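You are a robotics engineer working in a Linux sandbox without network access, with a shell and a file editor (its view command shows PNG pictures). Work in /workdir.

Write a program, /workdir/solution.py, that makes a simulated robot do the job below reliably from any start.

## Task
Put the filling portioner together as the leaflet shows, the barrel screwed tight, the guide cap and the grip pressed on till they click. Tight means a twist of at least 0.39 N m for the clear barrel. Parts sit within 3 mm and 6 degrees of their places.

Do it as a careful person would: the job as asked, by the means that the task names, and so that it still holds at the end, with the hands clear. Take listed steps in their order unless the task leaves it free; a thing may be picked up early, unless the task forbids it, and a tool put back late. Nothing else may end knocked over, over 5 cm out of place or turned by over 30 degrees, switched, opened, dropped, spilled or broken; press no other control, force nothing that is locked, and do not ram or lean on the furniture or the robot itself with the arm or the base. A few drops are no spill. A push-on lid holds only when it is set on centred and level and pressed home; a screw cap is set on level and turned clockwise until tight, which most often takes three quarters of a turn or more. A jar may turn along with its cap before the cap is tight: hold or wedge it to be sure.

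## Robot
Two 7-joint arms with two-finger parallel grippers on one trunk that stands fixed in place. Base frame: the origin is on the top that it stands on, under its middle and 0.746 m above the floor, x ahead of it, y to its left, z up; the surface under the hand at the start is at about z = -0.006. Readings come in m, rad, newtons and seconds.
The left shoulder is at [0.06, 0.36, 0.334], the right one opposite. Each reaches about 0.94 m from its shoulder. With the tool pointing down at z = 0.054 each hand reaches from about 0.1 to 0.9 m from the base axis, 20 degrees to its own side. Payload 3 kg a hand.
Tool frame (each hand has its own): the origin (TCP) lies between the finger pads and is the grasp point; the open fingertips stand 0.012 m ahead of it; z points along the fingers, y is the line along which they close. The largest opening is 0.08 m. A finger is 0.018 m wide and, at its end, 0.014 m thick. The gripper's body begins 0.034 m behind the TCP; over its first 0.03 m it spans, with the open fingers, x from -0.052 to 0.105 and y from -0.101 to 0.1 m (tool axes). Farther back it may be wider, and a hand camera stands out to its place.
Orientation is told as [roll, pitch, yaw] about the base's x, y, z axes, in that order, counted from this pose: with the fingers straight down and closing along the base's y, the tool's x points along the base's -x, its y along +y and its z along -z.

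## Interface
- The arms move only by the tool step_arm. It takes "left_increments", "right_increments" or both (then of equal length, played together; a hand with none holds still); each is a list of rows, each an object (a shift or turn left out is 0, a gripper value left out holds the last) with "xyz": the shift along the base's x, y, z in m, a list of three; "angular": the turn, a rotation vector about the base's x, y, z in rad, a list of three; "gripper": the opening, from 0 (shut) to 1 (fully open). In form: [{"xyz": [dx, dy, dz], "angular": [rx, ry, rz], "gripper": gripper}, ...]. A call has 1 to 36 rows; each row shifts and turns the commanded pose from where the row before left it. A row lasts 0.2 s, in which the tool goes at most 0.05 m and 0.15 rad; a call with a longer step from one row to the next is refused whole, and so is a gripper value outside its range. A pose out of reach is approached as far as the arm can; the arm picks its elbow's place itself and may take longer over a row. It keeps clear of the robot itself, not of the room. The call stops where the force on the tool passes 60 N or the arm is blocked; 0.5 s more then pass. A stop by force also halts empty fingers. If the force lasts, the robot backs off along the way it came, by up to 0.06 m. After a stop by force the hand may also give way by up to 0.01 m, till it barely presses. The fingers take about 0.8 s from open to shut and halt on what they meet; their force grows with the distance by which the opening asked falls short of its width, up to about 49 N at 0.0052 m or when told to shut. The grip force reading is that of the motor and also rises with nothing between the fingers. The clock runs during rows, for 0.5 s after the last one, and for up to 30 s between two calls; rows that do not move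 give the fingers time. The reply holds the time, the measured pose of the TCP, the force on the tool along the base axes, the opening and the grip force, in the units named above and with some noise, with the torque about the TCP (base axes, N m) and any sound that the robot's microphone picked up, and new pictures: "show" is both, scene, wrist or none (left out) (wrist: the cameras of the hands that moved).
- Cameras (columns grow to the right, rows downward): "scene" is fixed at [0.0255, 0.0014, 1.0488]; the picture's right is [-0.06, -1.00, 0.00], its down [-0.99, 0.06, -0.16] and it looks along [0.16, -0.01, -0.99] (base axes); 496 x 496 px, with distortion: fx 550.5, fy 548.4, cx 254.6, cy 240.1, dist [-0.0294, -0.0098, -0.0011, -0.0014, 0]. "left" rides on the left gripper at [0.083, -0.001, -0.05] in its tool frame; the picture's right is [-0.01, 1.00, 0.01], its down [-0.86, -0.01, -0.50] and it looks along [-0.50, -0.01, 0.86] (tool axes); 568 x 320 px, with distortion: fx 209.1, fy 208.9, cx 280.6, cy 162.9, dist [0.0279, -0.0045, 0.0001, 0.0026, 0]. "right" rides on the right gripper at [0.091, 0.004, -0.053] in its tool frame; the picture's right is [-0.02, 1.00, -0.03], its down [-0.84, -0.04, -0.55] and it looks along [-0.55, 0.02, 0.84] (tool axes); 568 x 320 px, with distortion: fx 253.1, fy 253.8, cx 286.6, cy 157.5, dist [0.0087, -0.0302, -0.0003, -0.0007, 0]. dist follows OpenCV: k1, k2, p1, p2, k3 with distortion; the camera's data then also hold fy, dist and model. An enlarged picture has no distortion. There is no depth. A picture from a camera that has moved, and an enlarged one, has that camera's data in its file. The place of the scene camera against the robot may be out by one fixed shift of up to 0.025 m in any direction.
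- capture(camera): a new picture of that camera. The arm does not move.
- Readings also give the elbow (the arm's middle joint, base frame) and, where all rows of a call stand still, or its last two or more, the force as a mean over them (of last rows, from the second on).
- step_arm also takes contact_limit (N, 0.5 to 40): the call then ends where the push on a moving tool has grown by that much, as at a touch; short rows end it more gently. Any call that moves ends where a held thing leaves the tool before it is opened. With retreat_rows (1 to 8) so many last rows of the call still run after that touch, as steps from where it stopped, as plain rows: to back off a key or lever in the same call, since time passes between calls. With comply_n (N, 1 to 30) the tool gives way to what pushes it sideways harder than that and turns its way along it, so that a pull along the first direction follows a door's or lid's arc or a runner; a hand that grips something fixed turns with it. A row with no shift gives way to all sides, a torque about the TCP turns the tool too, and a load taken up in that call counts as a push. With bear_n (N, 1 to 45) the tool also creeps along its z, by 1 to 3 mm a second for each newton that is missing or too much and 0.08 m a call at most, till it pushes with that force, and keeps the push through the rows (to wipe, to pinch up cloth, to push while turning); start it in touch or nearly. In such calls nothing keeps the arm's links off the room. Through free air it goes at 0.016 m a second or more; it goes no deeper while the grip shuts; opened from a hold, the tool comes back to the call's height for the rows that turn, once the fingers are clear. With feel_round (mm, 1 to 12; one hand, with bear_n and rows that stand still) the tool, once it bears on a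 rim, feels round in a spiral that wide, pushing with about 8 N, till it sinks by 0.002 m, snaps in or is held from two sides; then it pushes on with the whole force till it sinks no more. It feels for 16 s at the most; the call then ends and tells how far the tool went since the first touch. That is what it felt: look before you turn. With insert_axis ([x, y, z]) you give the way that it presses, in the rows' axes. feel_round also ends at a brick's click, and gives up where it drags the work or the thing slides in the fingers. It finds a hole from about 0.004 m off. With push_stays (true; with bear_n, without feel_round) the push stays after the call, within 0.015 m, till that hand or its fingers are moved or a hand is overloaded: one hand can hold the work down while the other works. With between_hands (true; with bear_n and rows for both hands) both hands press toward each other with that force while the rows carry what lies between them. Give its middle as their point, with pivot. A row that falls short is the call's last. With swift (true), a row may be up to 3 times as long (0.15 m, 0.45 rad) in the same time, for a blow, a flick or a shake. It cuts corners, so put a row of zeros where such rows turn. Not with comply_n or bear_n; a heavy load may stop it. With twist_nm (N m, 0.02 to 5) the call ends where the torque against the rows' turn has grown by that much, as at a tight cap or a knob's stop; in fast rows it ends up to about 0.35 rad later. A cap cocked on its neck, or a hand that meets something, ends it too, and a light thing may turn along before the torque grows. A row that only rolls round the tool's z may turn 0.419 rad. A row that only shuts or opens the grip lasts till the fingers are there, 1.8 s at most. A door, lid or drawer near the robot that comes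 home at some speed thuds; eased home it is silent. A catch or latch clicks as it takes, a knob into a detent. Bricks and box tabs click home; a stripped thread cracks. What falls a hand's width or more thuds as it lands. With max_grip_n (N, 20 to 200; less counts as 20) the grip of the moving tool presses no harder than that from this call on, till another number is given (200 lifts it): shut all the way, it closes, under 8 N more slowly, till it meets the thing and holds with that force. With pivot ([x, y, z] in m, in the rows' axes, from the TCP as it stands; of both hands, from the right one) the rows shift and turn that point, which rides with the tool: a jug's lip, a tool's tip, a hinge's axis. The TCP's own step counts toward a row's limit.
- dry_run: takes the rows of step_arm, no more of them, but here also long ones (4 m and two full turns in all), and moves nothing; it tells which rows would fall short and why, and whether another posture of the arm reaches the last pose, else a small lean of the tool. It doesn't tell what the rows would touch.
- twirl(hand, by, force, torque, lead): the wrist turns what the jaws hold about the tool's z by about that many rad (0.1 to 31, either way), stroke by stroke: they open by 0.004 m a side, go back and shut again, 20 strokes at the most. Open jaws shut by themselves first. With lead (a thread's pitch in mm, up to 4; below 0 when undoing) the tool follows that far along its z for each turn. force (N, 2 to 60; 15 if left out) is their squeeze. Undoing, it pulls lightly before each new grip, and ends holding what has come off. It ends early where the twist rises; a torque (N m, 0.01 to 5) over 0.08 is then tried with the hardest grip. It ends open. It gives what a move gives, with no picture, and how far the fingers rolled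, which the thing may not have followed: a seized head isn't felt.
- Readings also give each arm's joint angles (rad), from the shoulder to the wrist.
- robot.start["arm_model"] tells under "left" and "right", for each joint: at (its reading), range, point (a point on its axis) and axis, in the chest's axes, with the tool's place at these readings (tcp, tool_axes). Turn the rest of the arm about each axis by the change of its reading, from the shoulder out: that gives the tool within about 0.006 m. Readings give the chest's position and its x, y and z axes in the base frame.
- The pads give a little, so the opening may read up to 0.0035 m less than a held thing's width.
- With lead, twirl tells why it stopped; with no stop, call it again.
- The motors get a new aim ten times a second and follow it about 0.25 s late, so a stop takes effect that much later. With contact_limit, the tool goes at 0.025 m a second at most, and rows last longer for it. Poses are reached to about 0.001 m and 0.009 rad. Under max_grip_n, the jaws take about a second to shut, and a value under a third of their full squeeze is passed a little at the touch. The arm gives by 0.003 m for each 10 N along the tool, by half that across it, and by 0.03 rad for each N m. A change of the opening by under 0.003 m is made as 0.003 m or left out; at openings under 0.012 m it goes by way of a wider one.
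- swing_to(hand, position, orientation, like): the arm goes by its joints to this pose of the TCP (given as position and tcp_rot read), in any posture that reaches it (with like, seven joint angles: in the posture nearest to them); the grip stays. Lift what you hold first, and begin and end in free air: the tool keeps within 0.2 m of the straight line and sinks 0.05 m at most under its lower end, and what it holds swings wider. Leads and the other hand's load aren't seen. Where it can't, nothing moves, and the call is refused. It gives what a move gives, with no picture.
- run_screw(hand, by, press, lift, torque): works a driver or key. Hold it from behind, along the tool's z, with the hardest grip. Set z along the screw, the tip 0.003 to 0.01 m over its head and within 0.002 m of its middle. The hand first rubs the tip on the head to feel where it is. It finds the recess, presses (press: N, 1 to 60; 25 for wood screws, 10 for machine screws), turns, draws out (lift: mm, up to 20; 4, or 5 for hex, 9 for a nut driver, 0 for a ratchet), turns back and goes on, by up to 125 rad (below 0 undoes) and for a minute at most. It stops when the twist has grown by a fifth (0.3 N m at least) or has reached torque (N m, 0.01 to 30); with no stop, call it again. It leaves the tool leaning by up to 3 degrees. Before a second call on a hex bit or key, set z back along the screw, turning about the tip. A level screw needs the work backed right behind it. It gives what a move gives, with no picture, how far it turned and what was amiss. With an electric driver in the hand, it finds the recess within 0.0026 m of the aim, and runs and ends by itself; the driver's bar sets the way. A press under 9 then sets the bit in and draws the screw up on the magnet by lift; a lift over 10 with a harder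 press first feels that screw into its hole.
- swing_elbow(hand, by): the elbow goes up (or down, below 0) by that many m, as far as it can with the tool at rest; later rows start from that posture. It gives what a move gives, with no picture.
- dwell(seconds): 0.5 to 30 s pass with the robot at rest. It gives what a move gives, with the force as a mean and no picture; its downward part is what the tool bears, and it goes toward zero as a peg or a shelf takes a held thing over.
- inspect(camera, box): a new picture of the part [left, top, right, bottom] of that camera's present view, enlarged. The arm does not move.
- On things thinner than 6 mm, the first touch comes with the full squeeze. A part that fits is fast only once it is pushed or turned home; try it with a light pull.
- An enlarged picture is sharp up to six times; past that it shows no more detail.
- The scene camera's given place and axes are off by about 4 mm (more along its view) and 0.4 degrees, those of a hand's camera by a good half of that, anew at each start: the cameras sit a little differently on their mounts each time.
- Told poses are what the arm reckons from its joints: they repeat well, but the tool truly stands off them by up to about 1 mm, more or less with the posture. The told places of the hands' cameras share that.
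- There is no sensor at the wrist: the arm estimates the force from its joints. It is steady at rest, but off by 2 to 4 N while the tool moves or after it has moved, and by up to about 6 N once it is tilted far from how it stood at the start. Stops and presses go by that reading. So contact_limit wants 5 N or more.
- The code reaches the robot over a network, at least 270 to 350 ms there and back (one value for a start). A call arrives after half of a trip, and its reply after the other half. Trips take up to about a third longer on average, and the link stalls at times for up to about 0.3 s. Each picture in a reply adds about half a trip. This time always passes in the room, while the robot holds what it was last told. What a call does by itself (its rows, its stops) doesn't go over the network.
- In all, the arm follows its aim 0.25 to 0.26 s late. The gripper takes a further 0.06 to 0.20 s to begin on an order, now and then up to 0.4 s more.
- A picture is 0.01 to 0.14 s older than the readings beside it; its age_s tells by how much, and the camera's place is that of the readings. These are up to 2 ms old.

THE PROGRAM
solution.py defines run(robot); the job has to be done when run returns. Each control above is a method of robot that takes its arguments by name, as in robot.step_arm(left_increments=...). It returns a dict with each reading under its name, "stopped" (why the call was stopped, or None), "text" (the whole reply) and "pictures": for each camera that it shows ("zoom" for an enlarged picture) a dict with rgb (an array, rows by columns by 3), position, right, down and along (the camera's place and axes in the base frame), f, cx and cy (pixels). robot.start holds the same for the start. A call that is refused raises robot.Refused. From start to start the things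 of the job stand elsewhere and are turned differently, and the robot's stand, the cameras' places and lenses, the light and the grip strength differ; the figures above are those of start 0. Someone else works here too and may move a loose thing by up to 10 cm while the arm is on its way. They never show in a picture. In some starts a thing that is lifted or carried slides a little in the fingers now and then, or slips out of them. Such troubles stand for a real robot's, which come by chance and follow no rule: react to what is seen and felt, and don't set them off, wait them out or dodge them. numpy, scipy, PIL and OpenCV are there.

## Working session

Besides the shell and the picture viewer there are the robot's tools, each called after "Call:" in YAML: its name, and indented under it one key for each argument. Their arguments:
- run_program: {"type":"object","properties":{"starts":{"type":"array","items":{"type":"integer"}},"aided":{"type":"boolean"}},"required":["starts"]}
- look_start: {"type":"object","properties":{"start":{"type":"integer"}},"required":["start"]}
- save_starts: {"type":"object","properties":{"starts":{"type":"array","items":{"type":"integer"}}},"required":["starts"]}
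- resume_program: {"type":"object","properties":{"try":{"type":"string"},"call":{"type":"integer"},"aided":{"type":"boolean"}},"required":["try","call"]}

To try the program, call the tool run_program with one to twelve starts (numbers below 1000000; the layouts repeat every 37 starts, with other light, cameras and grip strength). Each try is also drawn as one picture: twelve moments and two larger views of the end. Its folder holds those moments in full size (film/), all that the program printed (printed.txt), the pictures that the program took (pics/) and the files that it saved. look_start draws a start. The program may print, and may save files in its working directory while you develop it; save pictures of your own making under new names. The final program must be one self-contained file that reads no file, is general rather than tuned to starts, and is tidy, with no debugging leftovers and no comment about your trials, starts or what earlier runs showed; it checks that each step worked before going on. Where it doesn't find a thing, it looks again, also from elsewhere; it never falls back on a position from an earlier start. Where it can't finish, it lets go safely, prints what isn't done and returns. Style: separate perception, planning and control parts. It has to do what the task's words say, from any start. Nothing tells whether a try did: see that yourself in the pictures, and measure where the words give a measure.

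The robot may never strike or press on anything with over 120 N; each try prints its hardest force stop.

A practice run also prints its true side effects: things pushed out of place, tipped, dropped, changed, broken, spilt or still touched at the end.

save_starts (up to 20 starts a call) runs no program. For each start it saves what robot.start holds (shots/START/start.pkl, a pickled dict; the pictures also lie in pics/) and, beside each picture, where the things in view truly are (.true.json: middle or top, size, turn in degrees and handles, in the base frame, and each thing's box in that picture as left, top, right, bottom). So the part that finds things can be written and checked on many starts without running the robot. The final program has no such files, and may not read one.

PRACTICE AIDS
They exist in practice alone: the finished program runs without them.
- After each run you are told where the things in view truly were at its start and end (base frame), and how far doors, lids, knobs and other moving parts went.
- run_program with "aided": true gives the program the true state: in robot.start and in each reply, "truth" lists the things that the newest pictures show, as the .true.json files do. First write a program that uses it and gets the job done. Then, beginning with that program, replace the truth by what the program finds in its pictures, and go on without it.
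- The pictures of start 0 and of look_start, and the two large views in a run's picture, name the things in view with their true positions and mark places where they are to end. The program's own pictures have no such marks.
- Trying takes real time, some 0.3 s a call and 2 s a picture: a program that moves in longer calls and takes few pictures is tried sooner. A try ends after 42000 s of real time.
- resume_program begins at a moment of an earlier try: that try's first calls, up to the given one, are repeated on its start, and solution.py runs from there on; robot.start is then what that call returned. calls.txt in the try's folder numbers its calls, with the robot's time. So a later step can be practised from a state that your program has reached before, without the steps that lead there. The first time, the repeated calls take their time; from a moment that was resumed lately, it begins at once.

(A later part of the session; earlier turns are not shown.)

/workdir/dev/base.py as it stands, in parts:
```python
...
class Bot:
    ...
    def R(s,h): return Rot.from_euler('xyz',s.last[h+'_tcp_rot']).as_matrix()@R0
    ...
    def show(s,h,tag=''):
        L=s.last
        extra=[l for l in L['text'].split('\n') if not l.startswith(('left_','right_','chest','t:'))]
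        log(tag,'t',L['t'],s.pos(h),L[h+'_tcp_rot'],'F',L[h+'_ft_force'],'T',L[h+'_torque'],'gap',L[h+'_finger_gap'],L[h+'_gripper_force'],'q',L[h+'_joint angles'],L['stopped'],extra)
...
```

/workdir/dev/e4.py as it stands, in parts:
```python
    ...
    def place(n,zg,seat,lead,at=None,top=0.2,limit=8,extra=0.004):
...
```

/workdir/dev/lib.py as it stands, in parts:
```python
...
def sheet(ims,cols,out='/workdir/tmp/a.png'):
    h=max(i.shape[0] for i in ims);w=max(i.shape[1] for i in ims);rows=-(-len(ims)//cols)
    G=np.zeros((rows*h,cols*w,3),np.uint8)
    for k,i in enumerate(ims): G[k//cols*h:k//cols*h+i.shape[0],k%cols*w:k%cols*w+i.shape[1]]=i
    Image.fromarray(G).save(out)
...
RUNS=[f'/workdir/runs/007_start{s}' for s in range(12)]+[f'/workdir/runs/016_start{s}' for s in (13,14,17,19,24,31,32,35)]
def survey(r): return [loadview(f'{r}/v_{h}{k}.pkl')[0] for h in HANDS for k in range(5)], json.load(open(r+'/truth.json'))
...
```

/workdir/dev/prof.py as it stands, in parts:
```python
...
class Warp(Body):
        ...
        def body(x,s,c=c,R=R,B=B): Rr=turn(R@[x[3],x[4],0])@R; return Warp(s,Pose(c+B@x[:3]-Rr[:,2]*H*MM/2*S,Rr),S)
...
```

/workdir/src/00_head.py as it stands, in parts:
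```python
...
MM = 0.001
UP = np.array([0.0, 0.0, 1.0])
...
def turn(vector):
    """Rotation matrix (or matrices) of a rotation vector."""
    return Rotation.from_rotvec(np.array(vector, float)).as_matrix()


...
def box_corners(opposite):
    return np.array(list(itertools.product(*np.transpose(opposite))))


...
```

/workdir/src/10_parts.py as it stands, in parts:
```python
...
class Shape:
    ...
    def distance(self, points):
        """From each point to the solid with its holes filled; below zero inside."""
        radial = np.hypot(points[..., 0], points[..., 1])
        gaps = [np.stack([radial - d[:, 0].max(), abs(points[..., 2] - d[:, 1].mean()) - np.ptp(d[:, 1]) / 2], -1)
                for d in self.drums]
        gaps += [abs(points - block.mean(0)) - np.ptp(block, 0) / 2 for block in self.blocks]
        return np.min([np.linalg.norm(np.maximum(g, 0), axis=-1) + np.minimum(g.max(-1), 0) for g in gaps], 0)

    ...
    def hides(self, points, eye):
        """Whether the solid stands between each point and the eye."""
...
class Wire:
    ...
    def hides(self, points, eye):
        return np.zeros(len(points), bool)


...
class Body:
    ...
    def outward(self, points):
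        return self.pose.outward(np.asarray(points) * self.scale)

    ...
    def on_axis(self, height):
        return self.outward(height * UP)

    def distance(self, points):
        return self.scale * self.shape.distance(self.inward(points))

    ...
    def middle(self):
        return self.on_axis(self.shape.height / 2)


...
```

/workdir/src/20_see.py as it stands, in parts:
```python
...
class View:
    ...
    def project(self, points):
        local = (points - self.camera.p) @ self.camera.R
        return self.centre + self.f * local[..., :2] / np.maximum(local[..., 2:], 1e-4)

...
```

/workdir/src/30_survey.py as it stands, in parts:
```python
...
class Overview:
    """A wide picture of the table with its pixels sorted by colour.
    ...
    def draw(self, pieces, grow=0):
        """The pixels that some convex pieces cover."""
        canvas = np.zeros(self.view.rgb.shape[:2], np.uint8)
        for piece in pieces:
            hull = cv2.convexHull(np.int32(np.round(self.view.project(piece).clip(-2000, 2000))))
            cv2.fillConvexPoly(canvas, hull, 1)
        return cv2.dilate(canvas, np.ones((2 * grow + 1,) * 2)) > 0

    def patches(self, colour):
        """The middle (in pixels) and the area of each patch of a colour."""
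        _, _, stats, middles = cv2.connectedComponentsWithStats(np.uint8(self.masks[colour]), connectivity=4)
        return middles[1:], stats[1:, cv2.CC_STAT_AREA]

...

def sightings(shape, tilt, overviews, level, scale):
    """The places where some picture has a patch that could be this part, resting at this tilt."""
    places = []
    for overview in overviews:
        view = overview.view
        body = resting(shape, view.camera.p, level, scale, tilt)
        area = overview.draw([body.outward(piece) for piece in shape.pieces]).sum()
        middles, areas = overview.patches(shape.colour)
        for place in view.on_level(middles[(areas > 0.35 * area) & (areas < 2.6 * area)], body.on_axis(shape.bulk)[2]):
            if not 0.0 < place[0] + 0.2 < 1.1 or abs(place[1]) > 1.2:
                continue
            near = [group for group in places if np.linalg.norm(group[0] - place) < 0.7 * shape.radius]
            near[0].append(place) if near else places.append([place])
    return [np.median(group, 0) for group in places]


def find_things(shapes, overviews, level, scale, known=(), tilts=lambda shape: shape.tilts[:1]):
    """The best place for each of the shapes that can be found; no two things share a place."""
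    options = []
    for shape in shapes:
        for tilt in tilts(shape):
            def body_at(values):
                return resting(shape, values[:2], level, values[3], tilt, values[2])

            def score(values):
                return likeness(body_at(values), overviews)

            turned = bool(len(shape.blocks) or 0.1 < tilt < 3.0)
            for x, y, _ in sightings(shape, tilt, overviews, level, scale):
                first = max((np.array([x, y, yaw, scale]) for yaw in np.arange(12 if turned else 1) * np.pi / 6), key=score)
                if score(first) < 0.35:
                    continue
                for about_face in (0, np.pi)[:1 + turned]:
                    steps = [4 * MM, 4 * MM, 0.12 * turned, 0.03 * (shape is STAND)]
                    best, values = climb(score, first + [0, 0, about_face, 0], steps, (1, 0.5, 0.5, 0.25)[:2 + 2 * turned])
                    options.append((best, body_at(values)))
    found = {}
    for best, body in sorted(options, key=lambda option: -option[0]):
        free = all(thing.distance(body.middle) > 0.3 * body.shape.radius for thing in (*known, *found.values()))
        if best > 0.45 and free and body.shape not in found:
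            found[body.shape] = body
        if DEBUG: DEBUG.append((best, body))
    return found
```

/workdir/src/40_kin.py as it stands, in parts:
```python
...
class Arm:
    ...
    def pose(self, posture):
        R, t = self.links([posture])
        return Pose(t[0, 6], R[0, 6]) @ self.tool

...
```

```bash
cd /workdir && python3 - <<'E'
s=open('src/30_survey.py').read()
s=s.replace('''        """The middle (in pixels) and the area of each patch of a colour."""
        _, _, stats, middles = cv2.connectedComponentsWithStats(np.uint8(self.masks[colour]), connectivity=4)
        return middles[1:], stats[1:, cv2.CC_STAT_AREA]''','''        """The middle (in pixels) and the area of each patch of a colour. Steel and white are hard to tell apart."""
        found = [cv2.connectedComponentsWithStats(np.uint8(self.masks[name]), connectivity=4)[2:]
                 for name in (("grey", "white") if colour in ("grey", "white") else (colour,))]
        return (np.concatenate([middles[1:] for _, middles in found]),
                np.concatenate([stats[1:, cv2.CC_STAT_AREA] for stats, _ in found]))''')
s=s.replace("all(thing.distance(body.middle) > 0.3 * body.shape.radius for","all(thing.distance(body.on_axis(body.shape.bulk)) > 0.7 * body.shape.radius\n                   for")
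s=s.replace("            if not 0.0 < place[0] + 0.2 < 1.1 or abs(place[1]) > 1.2:","            if not -0.2 < place[0] < 0.9 or abs(place[1]) > 1.2 or under_robot(*place[:2], -20 * MM):")
s=s.replace('''def sightings(''','''def under_robot(x, y, margin=0.0):
    """Whether places on the table lie on an arm's base plate or under the camera pole."""
    return (x < 0.155 + margin) & (abs(abs(y) - 0.36) < 0.11 + margin) | (np.hypot(np.maximum(x, 0), y) < 0.07 + margin)


def sightings(''')
open('src/30_survey.py','w').write(s)
E
python3 dev/t_find.py 8 14 32 6| cut -c1-215
cat > dev/t_floor.py <<'E'
exec(open('/workdir/dev/lib.py').read())
ims=[]
for r in RUNS[6:9]+RUNS[-3:]:
    vs,T=survey(r); O=[Overview(v) for v in vs]
    X,Y=np.meshgrid(np.arange(0.9,-0.25,-0.004),np.arange(1.1,-1.0,-0.004),indexing='ij'); P=np.dstack([X,Y,0*X-0.004]); n=np.zeros(X.shape)
    for o in O:
        uv=o.view.project(P).astype(np.float32); n+=cv2.remap(np.uint8(o.table),uv,None,cv2.INTER_NEAREST)
    im=np.dstack([under_robot(X,Y)*120,np.minimum(n,4)*60,0*n]).astype(np.uint8)
    t=T['portioner leaflet']; c=cv2.boxPoints(((t['centre'][0],t['centre'][1]),(t['size'][0],t['size'][1]),t['yaw']))
    cv2.polylines(im,[np.int32(np.c_[(1.1-c[:,1])/0.004,(0.9-c[:,0])/0.004])],True,(255,255,255)); ims.append(im)
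sheet(ims,3)
E
python3 dev/t_floor.py
```

```text
6 1.037 sta 5/-1° .85(.61) | noz 2 .74(.66) | val 2 .65(.45) | rin 3 .75(.68) | bar 3/-2° .81(.68) | pis 4 .68(.51) | rin 4 .71 | cap 3 .80(.65) | sle 4 .67(.45) | gri 4 .77(.56) 0.4+5.8s
8 1.017 sta 5/0° .86(.69) | noz 3 .74(.68) | val 4 .62(.47) | rin 4 .83(.68) | bar 3/0° .75(.66) | pis 6 .69(.59) | rin 8 .65 | cap 4 .73(.60) | sle 4 .69(.51) | gri 4 .79(.53) 0.4+7.0s
14 1.053 sta 2/1° .85 | noz 2 .73(.65) | val 3 .66(.50) | rin 6 .79(.63) | bar 5/-1° .80(.66) | pis 306 .63(.59) | rin 3 .80 | cap 2 .79(.62) | sle 1 .68(.40) | gri 2 .76(.59) 0.4+8.4s
32 1.016 sta 3/0° .89(.35) | noz 2 .80(.63) | val 5 .61(.46) | rin 4 .71(.74) | bar 3/-3° .71(.66) | pis 1 .83(.58) | rin 1 .70 | cap 1 .84(.59) | sle 3 .72(.49) | gri 2 .80(.55) 0.4+5.6s
```

View /workdir/tmp/a.png

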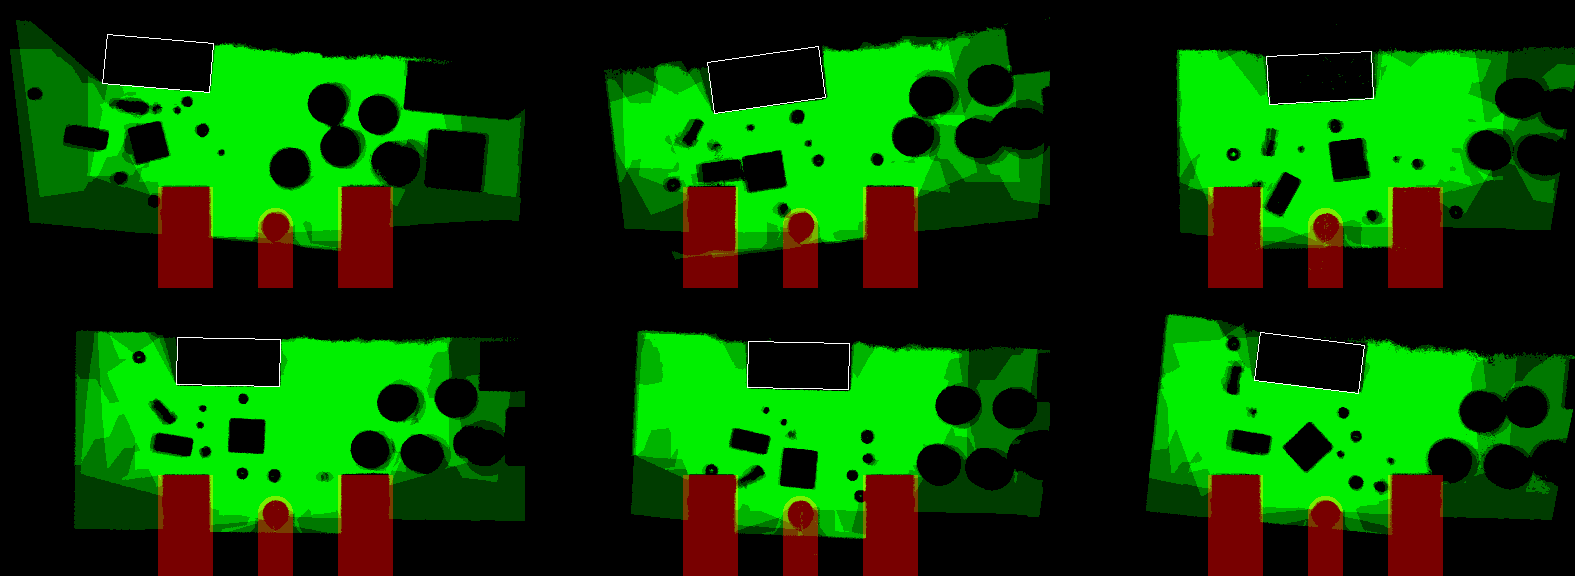

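```bash
cd /workdir && python3 - <<'E'
s=open('src/30_survey.py').read()
a=s.index("        free = all("); b=s.index("        if best > 0.45")
s=s[:a]+'''        core = body.outward(np.outer([0, 0.5, 1], body.shape.height * UP))
        free = all(thing.distance(core).min() > 5 * MM for thing in (*known, *found.values()))
'''+s[b:]
s+='''

class Surroundings:
    """All that is neither the robot nor a part: the walls, and a map of how high things stand on the table.

    Space is free where some picture shows the table through it. With no pictures, little is taken to be free.
    """

    CORNER = np.array([-0.25, -1.1])
    CELLS = (192, 384)
    CELL = 0.006
    LAYER = 0.01
    TALLEST = 0.32
    LEAFLET = np.array([0.192, 0.418, 0.264])

    def __init__(self, overviews=(), level=0.0, bodies=()):
        self.level = level
        self.places = self.CORNER + self.CELL * np.dstack(np.indices(self.CELLS))
        if overviews:
            bare = self._bare_table(overviews, bodies)
            outline = np.r_[self.places[ndimage.binary_opening(bare, iterations=2)], [(-0.05, 0.5), (-0.05, -0.5)]]
        else:
            outline = box_corners([(-0.05, -0.52), (0.68, 0.52)])
        sides = ConvexHull(outline).equations
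        self.walls = sides[sides[:, 0] > -0.35]
        self.on_table = np.all(self.places @ sides[:, :2].T + sides[:, 2] < -2 * self.CELL, -1)
        self.on_table &= ~under_robot(*self.places.transpose(2, 0, 1), 10 * MM)
        if overviews:
            self.heights = np.minimum(self._carve(overviews, self.on_table & ~bare), self._leaflet(bare))
        else:
            self.heights = self.TALLEST * (self.places[..., 0] > 0.3)
        self.field = self._distance_field()

    def _spread(self, view, mask, height=0.0):
        """A mask of a picture, laid on the map's cells at some height over the table."""
        cell_to_ray = np.c_[self.CELL * np.eye(3)[:, [1, 0]], np.r_[self.CORNER, self.level + height] - view.camera.p]
        lens = np.array([[view.f, 0, view.centre[0]], [0, view.f, view.centre[1]], [0, 0, 1]])
        return cv2.warpPerspective(np.uint8(mask), lens @ view.camera.R.T @ cell_to_ray, self.CELLS[::-1],
                                   flags=cv2.INTER_NEAREST | cv2.WARP_INVERSE_MAP) > 0

    def _bare_table(self, overviews, bodies):
        """The cells that are seen to be table, or that only a known part hides."""
        seen, behind_part, behind_other = np.zeros((3, *self.CELLS), bool)
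        pieces = [body.outward(piece) for body in bodies for piece in body.shape.pieces]
        for overview in overviews:
            parts = overview.draw(pieces, grow=3) & ~overview.blind
            seen |= self._spread(overview.view, overview.table)
            behind_part |= self._spread(overview.view, parts)
            behind_other |= self._spread(overview.view, ~parts & ~overview.blind)
        under_part = np.zeros(self.CELLS, np.uint8)
        for piece in pieces:
            cv2.fillConvexPoly(under_part, cv2.convexHull(np.int32((piece[:, :2] - self.CORNER)[:, ::-1] / self.CELL + 0.5)), 1)
        return seen | behind_part & ~behind_other | ndimage.binary_dilation(under_part, iterations=2)

    def _carve(self, overviews, taken):
        heights = np.zeros(self.CELLS)
        taken = ndimage.binary_opening(ndimage.binary_closing(taken), np.ones((2, 2))) & (self.places[..., 0] > 0)
        for height in np.arange(self.LAYER, self.TALLEST + 1e-6, self.LAYER):
            heights[taken] = height
            through = np.any([self._spread(overview.view, overview.table, height) for overview in overviews], 0)
            taken &= ndimage.binary_closing(~through)
        return heights

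    def _leaflet(self, bare):
        """A bound on the heights: the leaflet's front slopes back, which no picture from above can show."""
        best, bound = 1.5, np.full(self.CELLS, np.inf)
        near = self.CELL * (np.dstack(np.indices((61, 101))) - (30, 50))
        for yaw, scale in itertools.product(np.linspace(-0.3, 0.3, 21), np.linspace(0.91, 1.09, 7)):
            depth, width, height = scale * self.LEAFLET
            axes = turn(yaw * UP)[:2, :2]
            x, y = (near @ axes).transpose(2, 0, 1)
            outside = np.maximum(-x - depth / 2, abs(y) - width / 2)
            rim, foot = ((x < 0) & (abs(outside - middle) < 0.007) for middle in (0.007, -0.007))
            score = 1 + cv2.filter2D(np.float32(bare), -1, rim / rim.sum() - foot / foot.sum())
            if score.max() > best:
                best = score.max()
                x, y = ((self.places - self.places.reshape(-1, 2)[score.argmax()]) @ axes).transpose(2, 0, 1)
                tent = np.clip(1 + (x + 0.008) / (depth / 2), 0, 1.08) * height
                bound = np.where((x > -depth / 2 - 0.01) & (abs(y) < width / 2 + 0.02), tent, np.inf)
        return bound

    def _distance_field(self):
        layers = np.arange(0, self.TALLEST + 0.15, self.LAYER, dtype=np.float32)
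        squares = np.ones((len(layers), *self.CELLS), np.float32)
        for k, height in enumerate(layers[layers <= self.heights.max() + self.LAYER / 2]):
            free = np.uint8(self.heights <= max(height - self.LAYER / 2, 0))
            beside = np.maximum(cv2.distanceTransform(free, cv2.DIST_L2, 5).clip(0, 200) - 0.5, 0) * self.CELL
            squares[k:] = np.minimum(squares[k:], beside ** 2 + (layers[k:, None, None] - height) ** 2)
        return np.sqrt(squares)

    def to_walls(self, points):
        return -np.max(points[..., :2] @ self.walls[:, :2].T + self.walls[:, 2], -1)

    def to_clutter(self, points):
        cells = np.concatenate([(points[..., 2:] - self.level) / self.LAYER, (points[..., :2] - self.CORNER) / self.CELL], -1)
        return ndimage.map_coordinates(self.field, np.moveaxis(cells, -1, 0), order=1, mode="nearest")
'''
open('src/30_survey.py','w').write(s)
E
cat > dev/t_map.py <<'E'
exec(open('/workdir/dev/lib.py').read())
import os
ims=[]
for r in RUNS:
    s=r.split('start')[1]
    vs,T=survey(r); O=[Overview(v) for v in vs]; z0=T['portioner stand']['foot_top_z'][0]
    F=find_things([STAND],O,-0.004,1.0); sc=F[STAND].scale/1.025
    F.update(find_things(PARTS,O,-0.004,sc,F.values()))
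    bad=[x.name for x in PARTS if x not in F or np.linalg.norm(F[x].middle[:2]-T[x.name]['centre'][:2])>0.012]
    t=time.time(); S=Surroundings(O,-0.004,list(F.values())); print(s,bad,'%.1f'%(time.time()-t),len(S.walls),end='; ')
    pickle.dump(({k.name:(b.pose.p,b.pose.R,b.scale) for k,b in F.items()},S.__dict__),open(f'data/world{s}.pkl','wb'))
    im=cv2.applyColorMap(np.uint8(np.sqrt(S.heights/0.32)*255),cv2.COLORMAP_TURBO)[...,::-1].copy(); im[S.heights==0]=40; im[S.to_walls(S.places)<0]=128
    ims.append(np.ascontiguousarray(im[::-1,::-1]))
sheet(ims,4)
E
python3 dev/t_map.py
```

```text
0 [] 0.6 17; 1 [] 0.6 15; 2 [] 0.6 14; 3 [] 0.6 13; 4 [] 0.5 13; 5 [] 0.5 13; 6 [] 0.5 15; 7 ['white seal ring', 'piston'] 0.6 14; 8 [] 0.6 9; 9 [] 0.6 16; 10 [] 0.6 15; 11 [] 0.6 16; 13 [] 0.6 12; 14 [] 0.7 14; 17 [] 0.6 15; 19 [] 0.6 15; 24 [] 0.6 16; 31 [] 0.6 11; 32 [] 0.6 16; 35 [] 0.5 17; 
```

View /workdir/tmp/a.png

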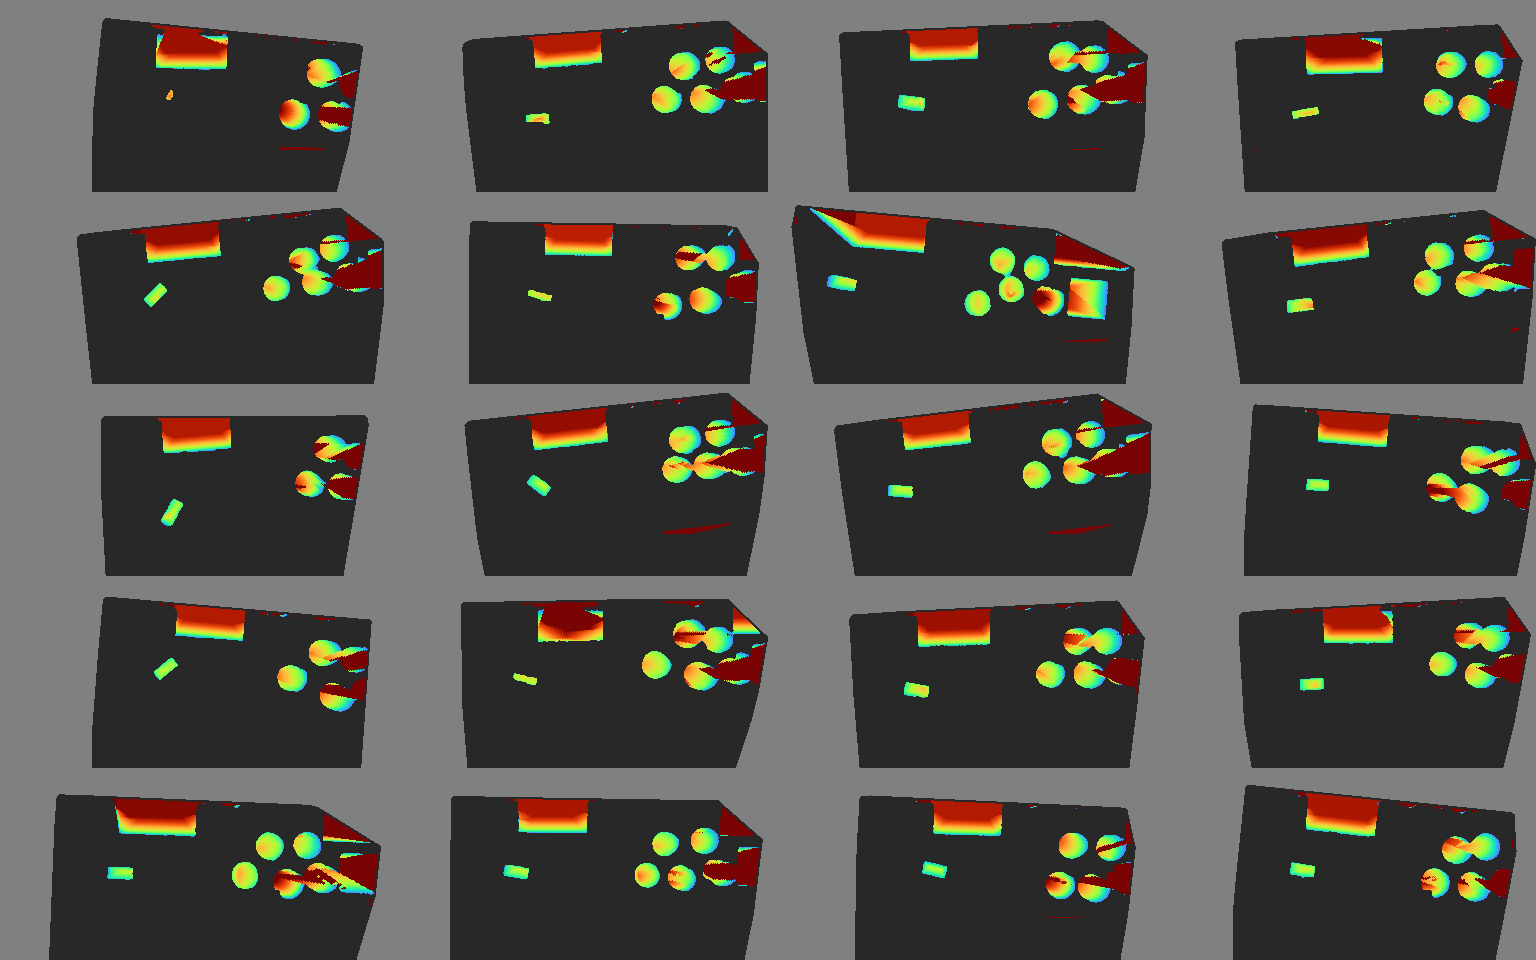

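```bash
cd /workdir && ls && ls src dev data runs | head -120
```

```text
data
dev
pics
runs
shots
solution.py
src
start0
tmp
data:
close14
layouts.json
scales.json
world0.pkl
world1.pkl
world10.pkl
world11.pkl
world13.pkl
world14.pkl
world17.pkl
world19.pkl
world2.pkl
world24.pkl
world3.pkl
world31.pkl
world32.pkl
world35.pkl
world4.pkl
world5.pkl
world6.pkl
world7.pkl
world8.pkl
world9.pkl

dev:
base.py
e1.py
e2.py
e3.py
e3b.py
e4.py
e5.py
e6.py
fing.py
fing2.py
fing3.py
lg.sh
lib.py
prof.py
seg0.py
t_find.py
t_floor.py
t_kin.py
t_map.py
t_mask.py

runs:
003_start7
004_start7
005_start14
006_start34
007_start0
007_start1
007_start10
007_start11
007_start2
007_start3
007_start4
007_start5
007_start6
007_start7
007_start8
007_start9
008_start14
009_start14
010_start14
011_start29
012_start29
013_start29
014_start29
015_start14
016_start13
016_start14
016_start17
016_start19
016_start24
016_start31
016_start32
016_start35

src:
00_head.py
10_parts.py
20_see.py
30_survey.py
40_kin.py
```

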